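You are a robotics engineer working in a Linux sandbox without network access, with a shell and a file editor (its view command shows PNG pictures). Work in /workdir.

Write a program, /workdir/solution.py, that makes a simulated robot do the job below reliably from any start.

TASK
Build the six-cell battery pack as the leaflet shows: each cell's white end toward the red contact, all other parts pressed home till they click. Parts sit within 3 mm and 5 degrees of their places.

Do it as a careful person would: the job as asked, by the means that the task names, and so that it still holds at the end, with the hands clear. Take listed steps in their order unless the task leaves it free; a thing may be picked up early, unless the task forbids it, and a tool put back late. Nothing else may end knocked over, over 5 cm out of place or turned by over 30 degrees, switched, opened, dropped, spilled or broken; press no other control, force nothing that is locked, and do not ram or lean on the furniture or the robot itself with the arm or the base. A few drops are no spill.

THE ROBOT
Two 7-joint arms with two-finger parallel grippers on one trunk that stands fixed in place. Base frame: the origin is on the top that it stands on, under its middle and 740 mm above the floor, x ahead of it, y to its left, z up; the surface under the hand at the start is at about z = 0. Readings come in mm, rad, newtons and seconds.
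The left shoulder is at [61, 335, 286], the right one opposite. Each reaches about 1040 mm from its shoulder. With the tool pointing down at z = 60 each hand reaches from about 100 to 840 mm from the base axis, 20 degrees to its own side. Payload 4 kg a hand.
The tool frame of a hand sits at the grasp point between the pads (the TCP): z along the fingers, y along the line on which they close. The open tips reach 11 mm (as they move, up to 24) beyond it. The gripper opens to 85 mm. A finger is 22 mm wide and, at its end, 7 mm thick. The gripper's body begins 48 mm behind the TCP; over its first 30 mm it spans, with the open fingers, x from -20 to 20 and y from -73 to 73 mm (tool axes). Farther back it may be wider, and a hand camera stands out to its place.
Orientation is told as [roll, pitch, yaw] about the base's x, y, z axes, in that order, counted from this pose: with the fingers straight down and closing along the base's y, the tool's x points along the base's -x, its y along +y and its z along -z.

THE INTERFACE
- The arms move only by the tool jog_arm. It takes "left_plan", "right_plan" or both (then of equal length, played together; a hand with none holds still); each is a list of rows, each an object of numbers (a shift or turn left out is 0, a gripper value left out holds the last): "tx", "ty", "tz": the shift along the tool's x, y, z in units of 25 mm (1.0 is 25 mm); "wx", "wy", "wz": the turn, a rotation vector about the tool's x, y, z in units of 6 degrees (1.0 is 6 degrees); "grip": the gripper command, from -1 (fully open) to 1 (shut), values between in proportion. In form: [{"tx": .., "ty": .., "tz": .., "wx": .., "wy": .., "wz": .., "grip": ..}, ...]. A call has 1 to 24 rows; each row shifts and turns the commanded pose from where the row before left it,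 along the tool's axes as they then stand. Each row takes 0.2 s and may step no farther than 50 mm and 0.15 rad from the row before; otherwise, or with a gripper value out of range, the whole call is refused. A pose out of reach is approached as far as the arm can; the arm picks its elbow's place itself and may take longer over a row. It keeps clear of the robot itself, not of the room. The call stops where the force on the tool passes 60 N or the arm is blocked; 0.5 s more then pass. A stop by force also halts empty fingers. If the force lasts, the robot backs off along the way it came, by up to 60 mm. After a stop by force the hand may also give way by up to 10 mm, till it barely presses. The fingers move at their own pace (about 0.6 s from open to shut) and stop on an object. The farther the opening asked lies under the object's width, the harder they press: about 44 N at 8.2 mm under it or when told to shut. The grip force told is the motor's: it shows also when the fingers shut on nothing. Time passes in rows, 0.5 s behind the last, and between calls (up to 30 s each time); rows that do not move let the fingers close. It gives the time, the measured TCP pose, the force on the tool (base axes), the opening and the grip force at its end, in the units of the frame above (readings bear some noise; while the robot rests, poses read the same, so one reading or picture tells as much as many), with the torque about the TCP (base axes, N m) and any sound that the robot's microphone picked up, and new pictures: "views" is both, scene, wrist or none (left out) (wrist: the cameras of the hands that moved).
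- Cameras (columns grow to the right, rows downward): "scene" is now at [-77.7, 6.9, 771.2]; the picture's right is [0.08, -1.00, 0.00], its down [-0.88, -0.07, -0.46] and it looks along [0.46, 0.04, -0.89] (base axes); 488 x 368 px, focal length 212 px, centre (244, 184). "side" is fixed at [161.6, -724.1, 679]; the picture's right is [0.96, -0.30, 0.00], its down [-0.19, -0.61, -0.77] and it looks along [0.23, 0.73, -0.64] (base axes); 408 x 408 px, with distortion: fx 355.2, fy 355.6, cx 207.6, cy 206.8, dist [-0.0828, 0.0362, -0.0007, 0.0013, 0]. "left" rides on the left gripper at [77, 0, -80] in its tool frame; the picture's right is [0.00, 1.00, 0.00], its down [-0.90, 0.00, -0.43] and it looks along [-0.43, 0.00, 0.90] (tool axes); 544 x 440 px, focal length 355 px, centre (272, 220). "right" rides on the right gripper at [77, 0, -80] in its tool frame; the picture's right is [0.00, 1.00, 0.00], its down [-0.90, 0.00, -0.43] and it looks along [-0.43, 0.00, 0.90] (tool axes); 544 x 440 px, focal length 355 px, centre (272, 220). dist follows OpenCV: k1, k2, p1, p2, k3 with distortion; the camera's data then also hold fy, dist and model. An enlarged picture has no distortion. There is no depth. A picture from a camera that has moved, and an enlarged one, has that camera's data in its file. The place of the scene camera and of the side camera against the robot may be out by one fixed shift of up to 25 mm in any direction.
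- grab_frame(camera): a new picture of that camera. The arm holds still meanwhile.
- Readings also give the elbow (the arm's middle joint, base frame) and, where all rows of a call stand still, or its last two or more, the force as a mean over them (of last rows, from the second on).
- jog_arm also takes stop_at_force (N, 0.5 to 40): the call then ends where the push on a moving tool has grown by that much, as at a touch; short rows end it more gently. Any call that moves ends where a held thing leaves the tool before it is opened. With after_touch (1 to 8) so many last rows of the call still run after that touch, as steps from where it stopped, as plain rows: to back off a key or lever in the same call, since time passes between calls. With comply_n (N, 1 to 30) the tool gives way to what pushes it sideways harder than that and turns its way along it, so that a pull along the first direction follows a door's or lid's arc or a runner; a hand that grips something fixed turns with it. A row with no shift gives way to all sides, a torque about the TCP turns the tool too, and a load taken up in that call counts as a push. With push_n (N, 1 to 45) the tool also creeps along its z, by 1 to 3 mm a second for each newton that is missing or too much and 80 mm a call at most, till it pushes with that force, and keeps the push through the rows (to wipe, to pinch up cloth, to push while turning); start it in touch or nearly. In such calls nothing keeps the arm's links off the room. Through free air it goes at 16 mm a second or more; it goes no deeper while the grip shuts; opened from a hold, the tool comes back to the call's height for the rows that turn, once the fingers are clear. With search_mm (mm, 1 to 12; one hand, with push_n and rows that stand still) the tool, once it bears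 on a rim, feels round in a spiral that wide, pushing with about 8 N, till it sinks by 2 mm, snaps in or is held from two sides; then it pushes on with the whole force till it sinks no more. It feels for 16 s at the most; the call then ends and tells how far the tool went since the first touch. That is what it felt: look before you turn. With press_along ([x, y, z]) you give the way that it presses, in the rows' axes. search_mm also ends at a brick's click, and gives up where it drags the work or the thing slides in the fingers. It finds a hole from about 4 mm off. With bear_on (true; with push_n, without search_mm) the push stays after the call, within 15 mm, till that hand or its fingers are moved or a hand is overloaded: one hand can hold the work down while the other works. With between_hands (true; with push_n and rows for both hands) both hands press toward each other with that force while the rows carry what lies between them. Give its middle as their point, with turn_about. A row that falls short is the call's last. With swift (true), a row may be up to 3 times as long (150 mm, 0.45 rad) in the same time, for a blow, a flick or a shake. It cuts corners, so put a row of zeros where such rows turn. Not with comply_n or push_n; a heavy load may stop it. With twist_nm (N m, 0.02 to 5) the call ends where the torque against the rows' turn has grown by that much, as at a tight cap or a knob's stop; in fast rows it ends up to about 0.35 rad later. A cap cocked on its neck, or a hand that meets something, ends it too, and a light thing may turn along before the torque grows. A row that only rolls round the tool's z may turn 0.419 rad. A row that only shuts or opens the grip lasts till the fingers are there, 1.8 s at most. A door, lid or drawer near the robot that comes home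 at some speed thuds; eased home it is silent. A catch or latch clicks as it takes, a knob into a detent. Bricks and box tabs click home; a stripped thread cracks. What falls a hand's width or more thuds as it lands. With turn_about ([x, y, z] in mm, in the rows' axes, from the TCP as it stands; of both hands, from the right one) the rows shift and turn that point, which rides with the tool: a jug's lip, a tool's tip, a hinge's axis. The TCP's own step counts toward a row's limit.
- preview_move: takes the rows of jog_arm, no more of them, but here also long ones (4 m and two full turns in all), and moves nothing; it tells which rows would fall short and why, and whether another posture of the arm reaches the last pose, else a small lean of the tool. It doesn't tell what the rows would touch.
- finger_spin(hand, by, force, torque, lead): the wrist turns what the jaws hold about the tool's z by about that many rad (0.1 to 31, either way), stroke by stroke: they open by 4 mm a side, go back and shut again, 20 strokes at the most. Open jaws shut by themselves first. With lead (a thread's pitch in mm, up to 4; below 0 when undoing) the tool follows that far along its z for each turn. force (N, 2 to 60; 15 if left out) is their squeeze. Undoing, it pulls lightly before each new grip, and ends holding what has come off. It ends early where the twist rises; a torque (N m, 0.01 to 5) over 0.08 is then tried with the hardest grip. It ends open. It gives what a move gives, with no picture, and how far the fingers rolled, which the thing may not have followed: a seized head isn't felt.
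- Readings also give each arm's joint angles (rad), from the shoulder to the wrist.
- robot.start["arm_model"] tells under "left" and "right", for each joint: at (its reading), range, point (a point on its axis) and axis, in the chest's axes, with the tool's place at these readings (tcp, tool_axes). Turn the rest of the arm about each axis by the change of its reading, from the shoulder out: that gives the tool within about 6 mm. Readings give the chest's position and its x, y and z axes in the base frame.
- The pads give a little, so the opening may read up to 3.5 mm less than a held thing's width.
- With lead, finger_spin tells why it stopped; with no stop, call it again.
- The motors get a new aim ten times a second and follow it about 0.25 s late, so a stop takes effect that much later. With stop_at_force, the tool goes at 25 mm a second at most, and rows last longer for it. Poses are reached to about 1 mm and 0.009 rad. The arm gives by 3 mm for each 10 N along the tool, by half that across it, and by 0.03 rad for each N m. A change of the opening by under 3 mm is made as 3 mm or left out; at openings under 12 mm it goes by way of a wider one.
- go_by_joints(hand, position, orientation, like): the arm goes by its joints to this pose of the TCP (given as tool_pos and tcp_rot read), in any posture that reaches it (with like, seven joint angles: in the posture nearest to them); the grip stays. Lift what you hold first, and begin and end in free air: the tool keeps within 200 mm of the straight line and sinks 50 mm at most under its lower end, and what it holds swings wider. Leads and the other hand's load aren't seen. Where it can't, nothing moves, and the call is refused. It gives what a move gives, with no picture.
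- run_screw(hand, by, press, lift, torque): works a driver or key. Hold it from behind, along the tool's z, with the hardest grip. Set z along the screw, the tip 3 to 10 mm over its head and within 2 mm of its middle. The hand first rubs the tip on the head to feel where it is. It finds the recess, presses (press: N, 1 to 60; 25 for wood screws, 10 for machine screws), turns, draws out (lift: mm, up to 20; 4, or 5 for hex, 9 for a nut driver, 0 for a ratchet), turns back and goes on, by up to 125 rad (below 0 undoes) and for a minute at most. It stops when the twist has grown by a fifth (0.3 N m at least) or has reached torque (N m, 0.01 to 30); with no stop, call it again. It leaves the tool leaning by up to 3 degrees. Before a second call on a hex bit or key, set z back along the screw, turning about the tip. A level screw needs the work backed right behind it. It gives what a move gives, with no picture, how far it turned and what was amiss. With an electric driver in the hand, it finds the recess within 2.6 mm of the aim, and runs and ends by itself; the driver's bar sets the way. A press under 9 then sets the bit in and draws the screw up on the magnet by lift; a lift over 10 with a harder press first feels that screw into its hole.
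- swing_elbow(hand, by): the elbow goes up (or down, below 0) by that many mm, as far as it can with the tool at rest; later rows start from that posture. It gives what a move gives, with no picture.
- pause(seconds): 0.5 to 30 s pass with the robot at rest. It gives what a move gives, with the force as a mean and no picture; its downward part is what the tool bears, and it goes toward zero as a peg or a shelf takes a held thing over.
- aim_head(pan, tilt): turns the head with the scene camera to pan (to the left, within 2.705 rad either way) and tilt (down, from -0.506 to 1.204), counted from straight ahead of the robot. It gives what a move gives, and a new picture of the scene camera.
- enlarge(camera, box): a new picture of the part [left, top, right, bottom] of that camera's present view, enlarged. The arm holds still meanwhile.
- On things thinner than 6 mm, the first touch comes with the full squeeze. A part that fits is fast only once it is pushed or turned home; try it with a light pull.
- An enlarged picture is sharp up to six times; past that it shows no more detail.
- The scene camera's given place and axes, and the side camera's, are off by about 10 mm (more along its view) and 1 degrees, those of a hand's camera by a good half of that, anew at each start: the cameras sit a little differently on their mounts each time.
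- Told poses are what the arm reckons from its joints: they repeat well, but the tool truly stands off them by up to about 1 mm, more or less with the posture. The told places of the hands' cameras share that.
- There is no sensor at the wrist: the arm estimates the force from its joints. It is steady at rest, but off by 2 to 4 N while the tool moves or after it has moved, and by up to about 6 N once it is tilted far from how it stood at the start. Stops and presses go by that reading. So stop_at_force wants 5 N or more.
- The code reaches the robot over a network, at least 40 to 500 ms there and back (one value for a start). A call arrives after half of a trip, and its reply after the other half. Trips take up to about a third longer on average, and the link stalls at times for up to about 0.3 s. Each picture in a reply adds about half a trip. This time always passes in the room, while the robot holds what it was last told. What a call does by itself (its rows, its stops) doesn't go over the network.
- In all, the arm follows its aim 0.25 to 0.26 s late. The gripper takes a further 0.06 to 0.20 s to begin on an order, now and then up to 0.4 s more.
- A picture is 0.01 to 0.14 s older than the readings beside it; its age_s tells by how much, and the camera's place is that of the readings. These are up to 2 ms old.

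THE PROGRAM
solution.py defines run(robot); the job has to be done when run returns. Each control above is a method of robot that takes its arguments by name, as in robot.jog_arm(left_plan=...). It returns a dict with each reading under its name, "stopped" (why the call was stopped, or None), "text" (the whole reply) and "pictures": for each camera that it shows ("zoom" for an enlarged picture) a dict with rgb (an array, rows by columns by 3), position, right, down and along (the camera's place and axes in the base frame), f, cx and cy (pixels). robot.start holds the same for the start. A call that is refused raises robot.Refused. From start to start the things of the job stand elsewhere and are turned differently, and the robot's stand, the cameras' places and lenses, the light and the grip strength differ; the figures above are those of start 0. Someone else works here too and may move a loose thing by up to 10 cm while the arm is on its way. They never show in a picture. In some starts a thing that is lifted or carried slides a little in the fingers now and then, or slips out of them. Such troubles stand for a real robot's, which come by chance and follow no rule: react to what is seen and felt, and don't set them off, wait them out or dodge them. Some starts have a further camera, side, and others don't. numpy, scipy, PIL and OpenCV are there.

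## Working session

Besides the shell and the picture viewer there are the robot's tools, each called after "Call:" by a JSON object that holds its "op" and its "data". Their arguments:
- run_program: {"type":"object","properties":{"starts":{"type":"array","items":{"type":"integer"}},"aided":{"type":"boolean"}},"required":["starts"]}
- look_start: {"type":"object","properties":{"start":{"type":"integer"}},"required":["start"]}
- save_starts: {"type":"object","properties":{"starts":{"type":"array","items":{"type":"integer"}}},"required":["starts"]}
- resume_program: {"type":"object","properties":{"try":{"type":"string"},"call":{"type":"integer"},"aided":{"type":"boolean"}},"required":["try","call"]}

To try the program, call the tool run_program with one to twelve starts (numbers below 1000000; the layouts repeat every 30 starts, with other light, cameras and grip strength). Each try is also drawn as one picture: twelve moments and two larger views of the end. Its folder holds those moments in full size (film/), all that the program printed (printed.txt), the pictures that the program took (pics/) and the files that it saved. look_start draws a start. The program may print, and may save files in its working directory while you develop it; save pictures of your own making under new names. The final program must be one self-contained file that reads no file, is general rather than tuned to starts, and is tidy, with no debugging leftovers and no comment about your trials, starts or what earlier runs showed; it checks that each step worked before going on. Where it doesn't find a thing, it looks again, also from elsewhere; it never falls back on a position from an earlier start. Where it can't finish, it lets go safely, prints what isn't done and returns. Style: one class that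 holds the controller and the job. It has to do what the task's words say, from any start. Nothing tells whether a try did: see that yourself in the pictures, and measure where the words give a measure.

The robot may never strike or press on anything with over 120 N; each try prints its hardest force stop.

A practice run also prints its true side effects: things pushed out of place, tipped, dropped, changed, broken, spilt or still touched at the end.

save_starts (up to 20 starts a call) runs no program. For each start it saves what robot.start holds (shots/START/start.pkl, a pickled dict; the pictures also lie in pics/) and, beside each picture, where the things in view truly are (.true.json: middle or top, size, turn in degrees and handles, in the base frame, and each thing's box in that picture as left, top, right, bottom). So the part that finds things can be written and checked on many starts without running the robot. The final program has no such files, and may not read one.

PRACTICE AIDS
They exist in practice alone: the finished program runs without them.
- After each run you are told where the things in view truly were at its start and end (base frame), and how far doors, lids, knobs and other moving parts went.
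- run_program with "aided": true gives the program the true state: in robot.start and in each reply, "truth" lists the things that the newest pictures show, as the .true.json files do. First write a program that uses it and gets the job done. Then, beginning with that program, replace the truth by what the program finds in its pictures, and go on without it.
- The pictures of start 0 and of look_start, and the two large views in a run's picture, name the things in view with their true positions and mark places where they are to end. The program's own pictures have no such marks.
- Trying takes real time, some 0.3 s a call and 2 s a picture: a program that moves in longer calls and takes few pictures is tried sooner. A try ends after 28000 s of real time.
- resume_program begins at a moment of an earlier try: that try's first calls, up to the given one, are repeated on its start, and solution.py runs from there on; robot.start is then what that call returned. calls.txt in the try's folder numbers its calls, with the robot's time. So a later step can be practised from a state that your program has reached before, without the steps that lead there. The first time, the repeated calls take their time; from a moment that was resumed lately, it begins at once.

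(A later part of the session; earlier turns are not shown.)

```bash
cd /workdir && sed -n 421,806p src/f_job.py
```

```text
        found, support = best_fit(part.sort, starts, [view], (2, 2, 0.15, *turns), screens, basis)
        if not borne_out(part.sort, found, support, [view]):
            raise Mishap("it is not where it was")
        return found

    def look_at_hold(self, hand):
        return self.look(hand, apply(self.held_pose(hand), self.held[hand].part.sort.shape.corners))

    def measure_hold(self, hand):
        """See how the part sits in the fingers, unless that is known and it hasn't slid."""
        hold, view = self.held[hand], self.look_at_hold(hand)
        sort, form = hold.part.sort, hold.part.sort.shape
        slide = slide_between(form, hold.grip, hold.view, view)
        if hold.sure and slide is not None and abs(slide) < 0.6:
            return
        start, swivel = view.tool @ shift(0, 0, slide or 0) @ inv(hold.grip), min(0.3, 8 / form.radius)
        axes = line_of_sight(view, apply(start, form.middle))
        slack = 3, 0.5, 0.1 + (3 if slide is None else abs(slide) / 4), 0.02, swivel / 2, 0.02
        pose, support = best_fit(sort, [start], [view], slack, basis=axes)
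        if slide is None or support < 0.5:
            starts = climb(form, np.array([start] * 2), [view], np.array([4, 0, slack[2], 0, swivel, 0]), 14, axes)
            pose, support = best_fit(sort, [start, *starts], [view], slack, basis=axes)
        hold.sure = support > 0.3
        if not hold.sure:
            raise Mishap("it is not plain how it sits in the fingers")
        hold.grip, hold.view = inv(pose) @ view.tool, view

    def guide(self, part):
        """The thing that a part is lined up with, and the tray's frame in that thing's."""
        return (self.the(LID), shift(-22 * Z)) if part.sort is PIN else (self.the(TRAY), np.eye(4))

    def sight_seat(self, hand, part, seat):
        """The pose of a seat as this hand's camera sees it from here, and the picture."""
        guide, tray = self.guide(part)
        expected = guide.pose @ tray @ seat
        view = self.look(hand, apply(expected, part.sort.shape.corners), 25)
        form, screens = guide.sort.shape, self.screens(guide, expected[:3, 3])
        pose, support = max((fit(form, start, [view], FINE, (1.5, 1.5, 1, 0.003, 0.003, 0.006), screens)
                             for start in (guide.pose, *nudged(form, guide.pose, view, screens, 4))),
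                            key=lambda found: found[1])
        if support < 0.2:
            raise Mishap("its place can't be made out")
        return pose @ tray @ seat, view

    # ---- planning

    def whim(self, poses):
        """A cost that leads to other choices after each setback."""
        weights = np.random.default_rng(self.setbacks).normal(size=(3, 4)) * (1.5, 1.5, 1.5, 0.01)
        return min(self.setbacks, 3) * (1 + np.sin(np.sum(poses[..., :3, :] * weights, axis=(-1, -2))))

    def seating(self, hand, part, seats, width, grips, least):
        """For each grip, the cost of seating the part with it, and the best seat."""
        tools = above(self.the(TRAY).pose @ seats, 0 if part.sort.clicks else CELL_DROP)[:, None] @ grips
        costs = ramp(tilt(tools), 0, 22)
        if np.isfinite(costs).any():
            costs = costs + strain(hand, tools) + strain(hand, above(tools, 35))
            free = np.isfinite(costs)
            costs[free] += gap_cost(gripping_room(width, tools[free], self.solids(part)), least)
        return costs.min(axis=0), costs.argmin(axis=0)

    def takeovers(self, hand, part, seats):
        """Grips from the top with which a hand could seat the part: widths, grips and costs."""
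        options = []
        for faces in part.sort.pinches:
            grips, costs = grips_on(part.sort, faces)
            index = np.flatnonzero(tilt(grips) < 1)
            index = index[grazing(part.sort, faces.width, grips[index]) == 0]
            costs = costs[index] + self.seating(hand, part, seats, faces.width, grips[index], 0.5)[0]
            order, chosen = [k for k in np.argsort(costs) if np.isfinite(costs[k])], []
            for k in order:
                kinds = [grips[index[j], :3] - grips[index[k], :3] for j in chosen]
                if all(np.abs(d[:, :3]).max() > 1 or abs(d[2, 3]) > 0.4 or np.abs(d[:2, 3]).max() > 6 for d in kinds):
                    chosen.append(k)
            if chosen:
                options.append((faces.width, grips[index[chosen[:24]]], costs[chosen[:24]]))
        return options

    def meeting(self, giver, part, grips, widths):
        """The cost and the pose of the part for a change of hands with these two grips."""
        taker, (given, taken) = OTHER[giver], grips
        up, across = -unit(given[:3, 2] + taken[:3, 2]), unit(taken[:3, 2] - given[:3, 2])
        across = across if taker == "right" else -across
        places, costs = meeting_places()
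        poses = places @ inv(frame(np.column_stack([np.cross(across, up), across, up]), part.sort.shape.middle))
        over_tray = np.all(np.abs(apply(inv(self.the(TRAY).pose), places[:, :3, 3])[:, :2]) < (175, 70), axis=1)
        costs = costs + 2 * over_tray + self.whim(poses) + sum(
            np.maximum(strain(hand, poses @ grip), strain(hand, behind(poses @ grip, 45)))
            for hand, grip in zip((giver, taker), grips))
        best = np.argsort(costs)[:40]
        best = best[np.isfinite(costs[best])]
        solids = self.solids(part)
        loads = [(hand_shape(open_for(width)), grip) for width, grip in zip(widths, grips)] + [(part.sort.shape, np.eye(4))]
        for k in best:
            if all(min(room(form, poses[k] @ place, solids, 16)[0], headroom(form, poses[k] @ place)) > 15
                   for form, place in loads):
                return costs[k], poses[k]
        return np.inf, None

    def plan_handover(self, giver, part, width, grip, takeovers, least, bound=np.inf):
        """The best way, if any costs less than `bound`, to pass on a part that is held with this grip."""
        options, best = [], None
        for other_width, grips, costs in takeovers:
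            apartness = grips[:, :3, 2] @ grip[:3, 2]
            index = np.flatnonzero((costs < bound) & (apartness < 0.6) & (apartness > -0.75))
            if len(index):
                costs = costs[index] + 2 * gap_cost(hands_room((width, grip), (other_width, grips[index])), least)
                options += [(cost, other_width, other) for cost, other in zip(costs, grips[index])]
        tried = []
        for cost, other_width, other in sorted(options, key=lambda option: option[0]):
            if cost < bound and not any(np.allclose(other[:3, :3], axes) for axes in tried):
                tried.append(other[:3, :3])
                more, place = self.meeting(giver, part, (grip, other), (width, other_width))
                if cost + more < bound:
                    bound = cost + more
                    best = Record(cost=bound, place=place, grip=other, width=other_width)
        return best

    def pick_options(self, part):
        """The grips with which a hand can take the part from where it lies, the best first."""
        sort, solids, options = part.sort, self.solids(part), []
        floor = apply(part.pose, sort.shape.corners)[:, 2].min()
        floor = floor if floor < 2 else 0
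        rolls = [np.eye(4)] if sort.axis is None else [spin(sort.axis, angle) for angle in (0, 15, -15, 30, -30)]
        for roll, faces in itertools.product(rolls, sort.pinches):
            pose, (grips, costs) = part.pose @ roll, grips_on(sort, faces)
            index = np.flatnonzero(tilt(pose @ grips) < 50)
            tools = pose @ grips[index]
            low = np.minimum(*(headroom(hand_shape(w), tools) for w in (faces.width, open_for(faces.width))))
            costs = costs[index] + (tilt(tools) / 22) ** 2 + self.whim(tools) + np.where(low < floor + 0.6, np.inf, 0)
            costs += apart(roll, np.eye(4))[1] / 30
            for hand in HANDS:
                own = costs + np.maximum(strain(hand, tools), strain(hand, behind(tools, 40)))
                best = np.argsort(own)[:1200]
                best = best[np.isfinite(own[best])]
                own[best] += grazing(sort, faces.width, grips[index[best]])
                best = best[np.isfinite(own[best])]
                own = own[best] + gap_cost(gripping_room(faces.width, tools[best], solids), 0.5)
                options += [Record(cost=cost, hand=hand, pose=pose, grip=grip, width=faces.width)
                            for cost, grip in zip(own, grips[index[best]]) if np.isfinite(cost)]
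        return sorted(options, key=lambda option: option.cost)

    def plan_pick(self, part, seats):
        """The pick that leads on best: straight to the seat, by the other hand, or else to a free spot."""
        options = self.pick_options(part)
        if not options:
            raise Mishap("there is no room to grip it")
        best, bound = options[0], options[0].cost + 22
        if seats is None:
            return best
        for hand, width in {(option.hand, option.width) for option in options}:
            group = [option for option in options if (option.hand, option.width) == (hand, width)]
            costs = self.seating(hand, part, seats, width, np.array([option.grip for option in group]), 0.5)[0]
            for option, cost in zip(group, costs):
                if option.cost + cost < bound:
                    best, bound = option, option.cost + cost
        if bound > options[0].cost + 8:
            takeovers = {hand: self.takeovers(OTHER[hand], part, seats) for hand in HANDS}
            for option in (option for option in options if option.cost + 5 < bound):
                plan = self.plan_handover(option.hand, part, option.width, option.grip, takeovers[option.hand],
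                                          1.2, bound - option.cost - 5)
                if plan:
                    best, bound = option, option.cost + plan.cost + 5
        return best

    def plan_put_down(self, hand):
        """A tool pose that lays the held part on a free spot within reach of both hands."""
        hold = self.held[hand]
        form, solids, fingers = hold.part.sort.shape, self.solids(), hand_shape(open_for(hold.width))
        rests = hold.part.sort.rests + ([spin(Y, -90)] if hold.part.sort is PIN else [])
        lean = min((rest @ hold.grip for rest in rests), key=tilt)
        if tilt(lean) > 35:
            lean = turn(swing(lean[:3, 2], -Z) * (1 - 35 / tilt(lean))) @ lean
        lean = shift(-apply(lean @ inv(hold.grip), form.middle)) @ lean
        lean = above(lean, -min(headroom(form, lean @ inv(hold.grip)), headroom(fingers, lean)))
        options = grid(range(200, 520, 30), range(-330, 360, 30), range(0, 360, 30))
        options = options[self.on_bench(options * (1, 1, 0))]
        tools = stack(np.radians(options[:, 2:]) * Z, options * (1, 1, 0)) @ lean
        centres = stack(0 * options, options * (1, 1, 0)) @ downward(30 * Z)
        costs = self.effort(hand, tools) + self.whim(tools) + sum(
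            ramp(np.abs(span_of(each, centres)[1] - 480), 100, 260).clip(0, 8) for each in HANDS)
        index = np.flatnonzero(np.isfinite(costs))
        gaps = room(form, tools[index] @ inv(hold.grip), solids, 40)
        costs = costs[index] + ramp(gaps, 40, 6) * 2
        for k in np.argsort(costs)[:100]:
            if np.isfinite(costs[k]) and gripping_room(hold.width, tools[index[k], None], solids)[0] > 2.9:
                return tools[index[k]]
        raise Mishap("there is no free spot to lay it on")

    # ---- handling

    def take(self, hand, part, pose, grip, width):
        """From just before the part: go in and shut the fingers on it."""
        goal = pose @ grip
        self.creep(hand, behind(goal, 25), goal)
        if apart(self.pose(hand), goal)[0] < 2.5:
            grip = inv(pose) @ self.pose(hand)
            self.set_opening(hand, 0)
            if max(width - 3.5, 2) <= self.opening(hand) <= width + 1.5:
                self.held[hand] = Record(part=part, grip=grip, width=width, opening=self.opening(hand), sure=False,
                                         setbacks=self.setbacks)
                self.held[hand].view = self.look_at_hold(hand)
                return
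            self.set_opening(hand, max(open_for(width), self.opening(hand) + 6))
        self.withdraw(hand, -40 * goal[:3, 2])
        raise Mishap("the fingers did not get hold of it")

    def let_go(self, hand):
        hold, pose = self.held[hand], self.pose(hand)
        hold.part.pose, self.held[hand] = self.held_pose(hand), None
        self.set_opening(hand, open_for(hold.width))
        self.withdraw(hand, -45 * pose[:3, 2])

    def pick(self, part, seats):
        plan = self.plan_pick(part, seats)
        self.park(OTHER[plan.hand])
        self.travel(plan.hand, behind(plan.pose @ plan.grip, 40), open_for(plan.width))
        pose = self.refit(plan.hand, part, plan.pose)
        self.take(plan.hand, part, pose, plan.grip, plan.width)
        self.withdraw(plan.hand, 45 * Z)
        if seats is not None:
            self.measure_hold(plan.hand)

    def hand_over(self, giver, plan):
        taker, hold = OTHER[giver], self.held[giver]
        self.park(taker)
        self.travel(giver, plan.place @ hold.grip)
        self.travel(taker, behind(self.held_pose(giver) @ plan.grip, 45), open_for(plan.width))
        self.measure_hold(giver)
        if hands_room((hold.width, hold.grip), (plan.width, plan.grip[None]))[0] < 0.2:
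            raise Mishap("it has slid in the fingers")
        pose = self.refit(taker, hold.part, self.held_pose(giver))
        self.take(taker, hold.part, pose, plan.grip, plan.width)
        self.let_go(giver)
        self.park(giver)
        self.measure_hold(taker)

    def put_down(self, hand):
        part, goal = self.held[hand].part, self.plan_put_down(hand)
        self.park(OTHER[hand])
        self.travel(hand, above(goal, 40))
        self.creep(hand, goal, stride=3)
        self.let_go(hand)
        part.pose = canonical(part.sort, part.pose)

    def lookout(self, hand, expected):
        """Where a hand stands to see a seat: over it, or beside it if the held part would hide the tray."""
        hold, aside = self.held[hand], 75 * (self.held[hand].part.sort is LID)
        poses = np.array([above(expected @ shift(0, side * aside, 0) @ hold.grip, 32) for side in (1, -1)])
        return poses[np.argmin(strain(hand, poses) - room(hand_shape(hold.width), poses, self.solids(), 20))]

    def insert(self, hand, seat):
        """Bring the held part down into its seat, push till it clicks, and let go."""
        hold, part = self.held[hand], self.held[hand].part
        expected, heights = self.the(TRAY).pose @ seat, np.arange(30.0)
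        tight = room(part.sort.shape, np.array([above(expected, h) for h in heights]), self.solids(), 3) < 1.5
        entry = heights[tight].max(initial=5)
        self.park(OTHER[hand])
        self.travel(hand, self.lookout(hand, expected))
        self.measure_hold(hand)
        if not np.isfinite(self.seating(hand, part, seat[None], hold.width, hold.grip[None], -4)[0][0]):
            raise Mishap("it has slid in the fingers")
        goal, part.seat = self.sight_seat(hand, part, seat)[0] @ hold.grip, seat
        if self.creep(hand, above(goal, 28), above(goal, entry + 2)):
            self.creep(hand, above(goal, -0.5 if part.sort.clicks else CELL_DROP), stride=2)

        def short():
            return self.pose(hand)[2, 3] - goal[2, 3]
        if short() > max(entry - 5, 4.5):
            self.push(hand, 12, search_mm=3)
        if short() > max(entry - 5, 4.5):
            self.withdraw(hand, 35 * Z)
            raise Mishap("it caught on the rim of its seat")
        if part.sort.clicks and not self.clicks:
            self.push(hand, PUSHES[0])
        self.let_go(hand)

    def offset_from(self, hand, part, seat):
        """Look at a part that is in or on its seat: how far it is off (mm and degrees)."""
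        target, view = self.sight_seat(hand, part, seat)
        slack = (1, 1, 3, *[min(0.08, 3 / part.sort.shape.radius)] * 3)
        pose, support = best_fit(part.sort, [above(target, height) for height in (0, 4, 8)], [view], slack,
                                 self.screens(part, target[:3, 3]))
        if support < 0.25:
            part.lost = True
            raise Mishap("it is not in its seat")
        part.pose = self.the(TRAY).pose @ seat @ inv(target) @ pose
        return apart(target, pose)

    def press(self, hand, part, seat, top):
        """Press on a place of a part with the shut fingers; gives how high it then stands over its due level."""
        pose = self.the(TRAY).pose @ seat
        place, yaw = apply(pose, top), np.degrees(np.arctan2(pose[1, 0], pose[0, 0]))
        options = grid((0, -2, 2), range(0, 360, 90))
        tools = np.array([behind(downward(place + aside * pose[:3, 0], yaw + angle), tip_reach(0))
                          for aside, angle in options])
        costs = self.effort(hand, tools) - room(hand_shape(0), tools, self.solids(part), 3) + 0.2 * np.abs(options[:, 0])
        goal = tools[np.argmin(costs)]
        self.travel(hand, above(goal, 25), 0)
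        self.creep(hand, above(goal, -1), stride=3)
        for force in PUSHES if part.sort.clicks else (10, 25):
            self.push(hand, force)
            height = self.pose(hand)[2, 3] - goal[2, 3]
            if self.clicks if part.sort.clicks else height < SEATED:
                break
        self.withdraw(hand, 45 * Z)
        return height

    def finish(self, hand, part, seat):
        """Press home a part that was put into its seat and hasn't clicked; tells whether it is home then."""
        distance, angle = self.offset_from(hand, part, seat)
        if distance < 10 and angle < 12:
            for top in part.sort.tops:
                height = self.press(hand, part, seat, top)
                if self.clicks if part.sort.clicks else abs(height) < SEATED:
                    return True
        raise Mishap("it did not go home")

    def advance(self, part, seats):
        """Take a part one step toward its seat; tells whether it is home."""
        if not self.holder(part):
            self.pick(part, seats if self.examine(part) else None)
        hand = self.holder(part)
        hold = self.held[hand]
        if hold.sure and self.setbacks < hold.setbacks + 2:
            cost, seat = (value[0] for value in self.seating(hand, part, seats, hold.width, hold.grip[None], -2.5))
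            if np.isfinite(cost):
                self.insert(hand, seats[seat])
                return part.sort.clicks and self.clicks or self.finish(hand, part, seats[seat])
            plan = self.plan_handover(hand, part, hold.width, hold.grip, self.takeovers(OTHER[hand], part, seats), 0.8)
            if plan:
                self.hand_over(hand, plan)
                return False
        self.put_down(hand)
        return False

    def mount_part(self, sort, seats):
        """Bring a part of this kind into its seat; tells whether that worked."""
        part = min((thing for thing in self.things if thing.sort is sort and not thing.home), key=lambda thing: thing.lost)
        self.setbacks, self.clicks, part.seat = 0, 0, seats[0]
        for _ in range(14):
            try:
                part.home = self.advance(part, seats)
            except (Mishap, self.robot.Refused) as mishap:
                print(f"{sort.name}: {mishap}")
                self.setbacks += 1
                part.home = sort.clicks and self.clicks and not self.holder(part)
            if part.home:
                part.pose, part.lost = self.the(TRAY).pose @ part.seat, False
                return True
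        return False

    def find_bench(self):
        views = [self.view_of(hand, self.robot.start["pictures"][hand]) for hand in HANDS]
        for turn_by in (0, 45):
            views += self.survey(turn_by)
            self.calibrate(views)
            self.take_stock(views, STOCK)
            if not any(self.the(sort).lost for sort in FIXTURES):
                break
        tray = self.the(TRAY)
        if not tray.lost:
            tray.pose, _ = fit(TRAY.shape, tray.pose, showing(views, TRAY.shape, tray.pose), (4, 3, 2, 1.5, 1, 1),
                               (3, 3, 1e-3, 1e-5, 1e-5, 0.02))
        return not tray.lost

    def clear_away(self):
        for hand in HANDS:
            try:
                if self.held[hand]:
                    self.put_down(hand)
                self.park(hand)
            except (Mishap, self.robot.Refused) as mishap:
                print(f"{hand} hand: {mishap}")

    def run(self):
        steps = leaflet_steps()
        if self.find_bench():
            while steps and self.mount_part(*steps[0]):
                print(f"{steps.pop(0)[0].name}: in place")
        self.clear_away()
        print("Not done: " + ", ".join(sort.name for sort, _ in steps) if steps else "The pack is built.")


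def run(robot):
    PackBuilder(robot).run()
```

```bash
cd /workdir && cat fake.py devtail.py ed.py
```

```text
from offline import *
class Fake:
    class Refused(Exception): pass
    def __init__(s,b): s.b=b;s.now=dict(b.now,text='',stopped=None);s.P={h:b.pose(h) for h in HANDS};s.t=0
    def put(s,h,P,q):
        s.P[h]=P;s.now=dict(s.now);s.now.update({h+'_tool_pos':P[:3,3].tolist(),h+'_tcp_rot':Rotation.from_matrix(P[:3,:3]*(-1,1,-1)).as_euler('xyz').tolist(),h+'_joint angles':list(q),'text':''});return s.now
    def go_by_joints(s,hand,position,orientation,like):
        s.t+=1.2+2.86*np.abs(np.array(like)-s.now[hand+'_joint angles']).max()
        return s.put(hand,frame(Rotation.from_euler('xyz',orientation).as_matrix()*(-1,1,-1),position),like)
    def jog_arm(s,**k):
        h=next(h for h in HANDS if h+'_plan' in k);P=s.P[h];g=None
        for r in k[h+'_plan']:
            P=P@frame(turn(np.radians([6*r.get('w'+a,0) for a in 'xyz']))[:3,:3],[25*r.get('t'+a,0) for a in 'xyz']);g=r.get('grip',g)
        s.t+=.8+.2*len(k[h+'_plan']);Q=postures(h,P);n=s.put(h,P,Q[np.abs(Q-s.now[h+'_joint angles']).max(1).argmin()])
        if g is not None: n[h+'_opening']=max((1-g)*42.6,s.width if g==1 else 0)
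        if 'push_n' in k: n['text']='heard: snap'
        return n
def dry(n,verbose=False,last=99):
    b=cached(n);R=b.robot=Fake(b);out=[]
    for t in b.things:
        if not t.lost: t.pose=canonical(t.sort,t.pose)
    b.look=lambda h,*a:Record(hand=h,pose=b.pose(h)@MOUNT,tool=b.pose(h));b.locate=lambda *a:True;b.refit=lambda h,p,pose:pose;b.measure_hold=lambda h:setattr(b.held[h],'sure',True)
    b.sight_seat=lambda h,p,s:(b.the(TRAY).pose@s,None);b.finish=lambda *a:True
    PackBuilder.examine.__globals__['contact_side']=lambda *a:np.eye(4)
    def wrap(name,f):
        g=getattr(b,name)
        def w(*a): f(*a);return g(*a)
        setattr(b,name,w)
    def tk(h,p,pose,g,w): R.width=w;out.append('%s%d/%d'%(h[0],w,tilt(pose@g)))
    wrap('take',tk);wrap('put_down',lambda h:out.append('DOWN'))
    H=[]
    def hp(h,q,*a):
        if b.held[h]: H.append(apply(sweep(h,b.angles(h),q)@inv(b.held[h].grip),b.held[h].part.sort.shape.middle[None])[:,0,2])
    wrap('hop',hp)
    adv=b.advance
    def advance(*a):
        try: return adv(*a)
        except Mishap as e:
            if verbose: raise RuntimeError(e)
            out.append('!'+str(e)[9:22]);raise
    b.advance=advance;dry.b=b;t0=time.time()
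    import io,contextlib
    with contextlib.redirect_stdout(io.StringIO()):
        for sort,seats in leaflet_steps()[:last]:
            out.append('|'+sort.name.split()[-1][:2])
            part=min((t for t in b.things if t.sort is sort and not t.home),key=lambda t:t.lost)
            if part.lost: part.home=True;out.append('lost');continue
            if not b.mount_part(sort,seats):
                out.append('FAIL');b.held=dict.fromkeys(HANDS);part.home=True;part.pose=b.the(TRAY).pose@seats[0]
    out=[k+('x%d'%c if c>1 else '') for k,c in ((k,len(list(g))) for k,g in itertools.groupby(out))]
    print(n,' '.join(out),'heights',np.percentile(np.concatenate(H),(50,75,90,100)).round(),len(np.concatenate(H)),'sim',round(R.t),'cpu',round(time.time()-t0),flush=True)
if __name__=='__main__':
    for n in sys.argv[1:]: dry(int(n))

_t=open('/workdir/devtail.py').read();exec(_t[_t.index('def _restore'):_t.index("_wrap('mount_part'")])
def state(f): return _restore(PackBuilder(Record(start=pickle.load(open('/workdir/shots/0/start.pkl','rb')))),'/workdir/runs/'+f)
def dump(f):
    import glob
    f=glob.glob('/workdir/runs/'+f+'*.pkl')[0];d=pickle.load(open(f,'rb'));K={s.name:s for s,_ in STOCK}
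    b=PackBuilder(Record(start=pickle.load(open('/workdir/shots/0/start.pkl','rb'))));b.mat=d['mat']
    b.things=[Record(sort=K[s],pose=p,lost=l,home=h,seat=next((q[0] for k,q in leaflet_steps() if k.name==s),None)) for s,p,l,h in d['things']]
    V=[b.paint(Record(**v,cache={},screens=[(fingers_shape(v['opening']),v['tool'])])) for v in d['views']]
    c=[t for t in b.things if t.sort.name==d['sort'] and not t.home]
    part=min(c,key=lambda t:np.abs(t.pose-d['after']).sum() if t.pose is not None else 1e9)
    return b,V,part,d
PAL=np.array([(0,0,0),(120,170,170),(200,150,90),(255,120,0),(255,0,0),(0,0,255),(255,255,0),(0,255,120),(0,120,0),(255,255,255),(130,130,130),(50,50,70),(1,1,1),(1,1,1),(255,0,255)],np.uint8)
def pic(v,form=None,pose=None,screens=()):
    im=np.clip(v.rgb*1.3,0,255).astype(np.uint8).copy()
    if pose is not None:
        for q in project(v,apply(pose,form.at[visible_edges(form,pose,v,screens)])).round().astype(int): im[q[1],q[0]:q[0]+2]=(255,0,255)
    return im
def save(rows,f='a'):
    cv2.imwrite('/workdir/v/'+f+'.png',np.vstack([np.hstack(r) for r in rows])[...,::-1])


# ======== development only ========
import os, pickle, time, traceback, glob
np.set_printoptions(precision=2, suppress=True, linewidth=200)
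_LOG = open('log.txt', 'w', buffering=1); _T0 = time.time(); _B = [None]; _N = [0]; _CUR = ['']
def _log(*a): print('%6.1f %4d' % (_B[0].now['t'], time.time() - _T0), *a, file=_LOG)
def _six(p): return np.r_[p[:3, 3], np.degrees(rotvec(p))].round(1)
def _save(tag, views, form, pose, screens=()):
    ims = []
    for v in views:
        im = np.clip(v.rgb[..., ::-1] * 1.3, 0, 255).astype(np.uint8).copy()
        if pose is not None:
            for q in project(v, apply(pose, form.at[visible_edges(form, pose, v, screens)])).round().astype(int): im[q[1]:q[1] + 1, q[0]:q[0] + 2] = (255, 0, 255)
        ims.append(im[:440, :544] if im.shape[:2] == (440, 544) else cv2.resize(im, (544, 440)))
    _N[0] += 1; name = 'o%03d_%s_%s' % (_N[0], _CUR[0], tag)
    cv2.imwrite(name + '.jpg', np.hstack(ims), [1, 85])
    return name
_VIEWS = []; _FITS = []; _FORM = [None]
_fit0 = fit
def fit(*a, **k):
    r = _fit0(*a, **k); _FORM[0] = a[0]; _FITS.append(r); del _FITS[:-12]; return r
_SL = [0]; _sl0 = slide_between
def slide_between(*a): _SL[0] = _sl0(*a); return _SL[0]
def _wrap(name, after=None, before=None):
    f = getattr(PackBuilder, name)
    def g(self, *a, **k):
        _B[0] = self; _FITS.clear() if name in ('locate', 'refit', 'measure_hold', 'sight_seat') else 0
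        pre = before(self, *a, **k) if before else None
        try: r = f(self, *a, **k)
        except Exception as e:
            if name in ('refit', 'measure_hold', 'sight_seat', 'offset_from') and _VIEWS:
                _log('  FAILED', name, e, _sup(), _save(name + 'X', _VIEWS[-1:], _FORM[0], max(_FITS, key=lambda f: f[1])[0] if _FITS else None))
            if name == 'advance': _N[0] += 1; _state(self, 'mishap%03d.pkl' % _N[0]); _log('MISHAP', _N[0], repr(e), '' if isinstance(e, (Mishap, self.robot.Refused)) else traceback.format_exc())
            raise
        if after: after(self, r, pre, *a, **k)
        return r
    setattr(PackBuilder, name, g)
def _dump(tag, **k):
    def plain(v): return {a: b for a, b in vars(v).items() if a not in ('cache', 'screens', 'paint')}
    k['views'] = [plain(v) for v in k['views']]; b = _B[0]
    k.update(mat=b.mat, things=[(t.sort.name, t.pose, t.lost, t.home) for t in b.things]); pickle.dump(k, open(tag + '.pkl', 'wb'))
def _sup(): return '(' + ' '.join('%.0f' % (100 * x[1]) for x in _FITS[-6:]) + ')'
class _Spy:
    def __init__(s, r): s.r = r; s.start = r.start; s.Refused = r.Refused
    def __getattr__(s, name):
        def call(**k):
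            try: n = getattr(s.r, name)(**k)
            except s.r.Refused as e: _log('     REFUSED', name, np.round(k.get('position', 0)), np.round(k.get('like', 0), 1)); raise
            if name in ('jog_arm', 'go_by_joints'):
                h = k.get('hand') or next(h for h in HANDS if h + '_plan' in k)
                extra = [l[:60] for l in n['text'].split('\n') if l and not l.startswith(('left', 'right', 't:', 'chest', 'head'))]
                opts = {a: b for a, b in k.items() if a in ('push_n', 'search_mm')}
                if n['stopped'] or extra or opts or VERBOSE: _log('     cmd', h[0], opts or '', n[h + '_tool_pos'], 'F', n[h + '_force'], 'w', n[h + '_opening'], *extra)
            return n
        return call
_wrap('look', lambda s, r, p, *a, **k: (_VIEWS.append(r), _VIEWS.__delitem__(slice(0, -6))))
def _hop(s, r, p, h, q, *a):
    dq = np.abs(s.angles(h) - q).max()
    if VERBOSE or dq > 0.4: _log('   go', h[0], s.pose(h)[:3, 3].round(), 'tilt %.0f' % tilt(s.pose(h)), 'q', np.round(s.angles(h), 1), 'dq %.1f' % dq)
_wrap('hop', _hop)
_wrap('set_opening', lambda s, r, p, h, o: o == 0 and s.opening(h) > 0 and _log('  shut', h[0], s.now[h + '_opening']))
_wrap('relate', lambda s, r, p, part, v: np.abs(p - part.pose).max() > 0 and _log('  relate', (part.pose - p)[:3, 3].round(1)), lambda s, part, v: part.pose.copy())
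_wrap('creep', lambda s, r, p, h, *g, **k: (VERBOSE or not r) and _log('   creep', h[0], r, _six(inv(g[-1]) @ s.pose(h))))
def _locate(s, r, p, part, views):
    n = _save('locate', views, part.sort.shape, part.pose); _dump(n, views=views, before=p, after=part.pose, sort=part.sort.name)
    _log('  locate', r, _six(part.pose), 'moved', np.round(apart(p, part.pose), 1), 'sup %.2f' % _fit0(part.sort.shape, part.pose, views, (.4,), (.01,)*3+(1e-5,)*3, s.screens(part, part.pose[:3,3]))[1], 'like %.2f' % likeness(part.sort, part.pose, views), n)
_wrap('locate', _locate, lambda s, part, v: part.pose.copy())
_wrap('examine', lambda s, r, p, part: part.sort in (FUSE, SWITCH) and _log('  examine', r, _save('exam', _VIEWS[-4:] if not r else _VIEWS[-2:], part.sort.shape, part.pose) if part.sort in (FUSE, SWITCH) else ''))
_wrap('seek', lambda s, r, p, part: _log('  seek', _six(part.pose), _save('seek', _VIEWS[-3:], part.sort.shape, part.pose)))
_wrap('refit', lambda s, r, p, h, part, pose: _log('  refit', h[0], (r[:3, 3] - pose[:3, 3]).round(1), np.degrees(rotvec(r @ inv(pose))).round(1), _sup(), _save('refit', _VIEWS[-1:], part.sort.shape, r)))
def _hold(s, r, p, h):
    hold = s.held[h]
    if hold.view is not _VIEWS[-1]: return
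    n = _save('hold', _VIEWS[-1:], hold.part.sort.shape, _VIEWS[-1].tool @ inv(hold.grip))
    _dump(n, views=_VIEWS[-1:], before=p, after=hold.grip, sort=hold.part.sort.name)
    _log('  hold', h[0], 'w', s.opening(h), 'slide', _SL[0], 'moved', (apply(inv(hold.grip), hold.part.sort.shape.middle) - apply(inv(p), hold.part.sort.shape.middle)).round(1), np.degrees(rotvec(inv(hold.grip) @ p)).round(1), _sup(), n)
_wrap('measure_hold', _hold, lambda s, h: s.held[h].grip.copy())
def _sight(s, r, p, h, part, seat):
    g, t = s.guide(part); e = g.pose @ t @ seat
    _log('  sight', h[0], (r[0][:3, 3] - e[:3, 3]).round(1), np.degrees(rotvec(r[0] @ inv(e))).round(1), _sup(), _save('sight', _VIEWS[-1:], g.sort.shape, r[0] @ inv(t @ seat), s.screens(g, e[:3, 3])))
_wrap('sight_seat', _sight)
_wrap('offset_from', lambda s, r, p, h, part, seat: _log('  offset', np.round(r, 1), _six(inv(seat) @ inv(s.the(TRAY).pose) @ part.pose), _sup(), _save('offset', _VIEWS[-1:], part.sort.shape, max(_FITS[-3:], key=lambda f: f[1])[0])))
_wrap('plan_pick', lambda s, r, p, part, seats: _log(' PICK', r.hand, 'w', r.width, 'cost %.1f tilt %.0f' % (r.cost, tilt(r.pose @ r.grip)), 'tip', apply(r.grip, (0, 0, tip_reach(r.width))).round(1), 'appr', r.grip[:3, 2].round(2)))
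_wrap('hand_over', None, lambda s, h, r: _log(' HANDOVER from', h, 'w', r.width, 'cost %.1f' % r.cost, 'tip', apply(r.grip, (0, 0, tip_reach(r.width))).round(1), 'at', r.place[:3, 3].round()))
_wrap('insert', lambda s, r, p, h, seat: _log('  inserted, click', s.clicks), lambda s, h, seat: _log(' INSERT', h))
_wrap('press', lambda s, r, p, *a: _log('  pressed, height %.1f' % r))
_wrap('put_down', None, lambda s, h: _log(' PUTDOWN', h))
_wrap('advance')
def _begin(s, sort, seats):
    k = sum(t.home for t in s.things); _CUR[0] = '%02d%s' % (k, sort.name.split()[-1][:3]); _log('PART', k, sort.name)
    s.now = s.robot.pause(seconds=0.5) if k else s.now
    _state(s, 'state%02d.pkl' % k)
def _state(s, f):
    pickle.dump(dict(now={a: b for a, b in s.now.items() if a != 'pictures'}, things=[dict(vars(t), sort=t.sort.name) for t in s.things], keep=s.keep_out, border=s.border, mount=s.mount, mat=s.mat, aim=s.aim, setbacks=s.setbacks,
                     held={h: v and dict(vars(v), part=s.things.index(v.part), view=None) for h, v in s.held.items()}), open(f, 'wb'))
def _restore(b, f):
    S = pickle.load(open(f, 'rb')); K = {s.name: s for s, _ in STOCK}
    b.things = [Record(**dict(t, sort=K[t['sort']])) for t in S['things']]
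    b.keep_out, b.border, b.mount, b.mat, b.aim, b.setbacks, b.now = S['keep'], S['border'], S['mount'], S['mat'], S['aim'], S['setbacks'], S['now']
    b.held = {h: v and Record(**dict(v, part=b.things[v['part']])) for h, v in S['held'].items()}
    return b
_wrap('mount_part', None, _begin)
_wrap('find_bench', lambda s, r, p: _log('bench', [(t.sort.name, None if t.lost else t.pose[:3, 3].round().tolist()) for t in s.things], [_six(inv(MOUNT) @ m) for m in s.mount.values()]))
_steps0 = leaflet_steps
def run(robot):
    global leaflet_steps
    done = 0; robot = _Spy(robot)
    if RESUME:
        robot.start['pictures'] = {h: robot.grab_frame(camera=h)['pictures'][h] for h in HANDS}
        b = _restore(PackBuilder(robot), RESUME); b.find_bench = lambda: True; b.now = robot.start
        done = sum(t.home for t in b.things)
    else: b = PackBuilder(robot)
    _B[0] = b; leaflet_steps = lambda: _steps0()[done:LAST]
    import io, contextlib
    out = io.StringIO()
    try:
        with contextlib.redirect_stdout(out): b.run()
    finally:
        L = out.getvalue().splitlines(); print(sum('in place' in l for l in L), 'placed;', '; '.join(l for l in L if 'in place' not in l)[:600], 'real', round(time.time() - _T0))
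def sub(f, a, b, cnt=1):
    f='/workdir/'+f; s=open(f).read(); assert s.count(a)>=1, (f,a[:60]); assert cnt==0 or s.count(a)==cnt,(a[:60],s.count(a)); open(f,'w').write(s.replace(a,b))
def between(f, a, b, new):
    f='/workdir/'+f; s=open(f).read(); i=s.index(a); j=s.index(b,i) if b else len(s); open(f,'w').write(s[:i]+new+s[j:])
A,B,C,T,D,P,J=('src/'+n+'.py' for n in ('a_geo','b_things','c_see','c_tint','d_arm','e_plan','f_job'))
```

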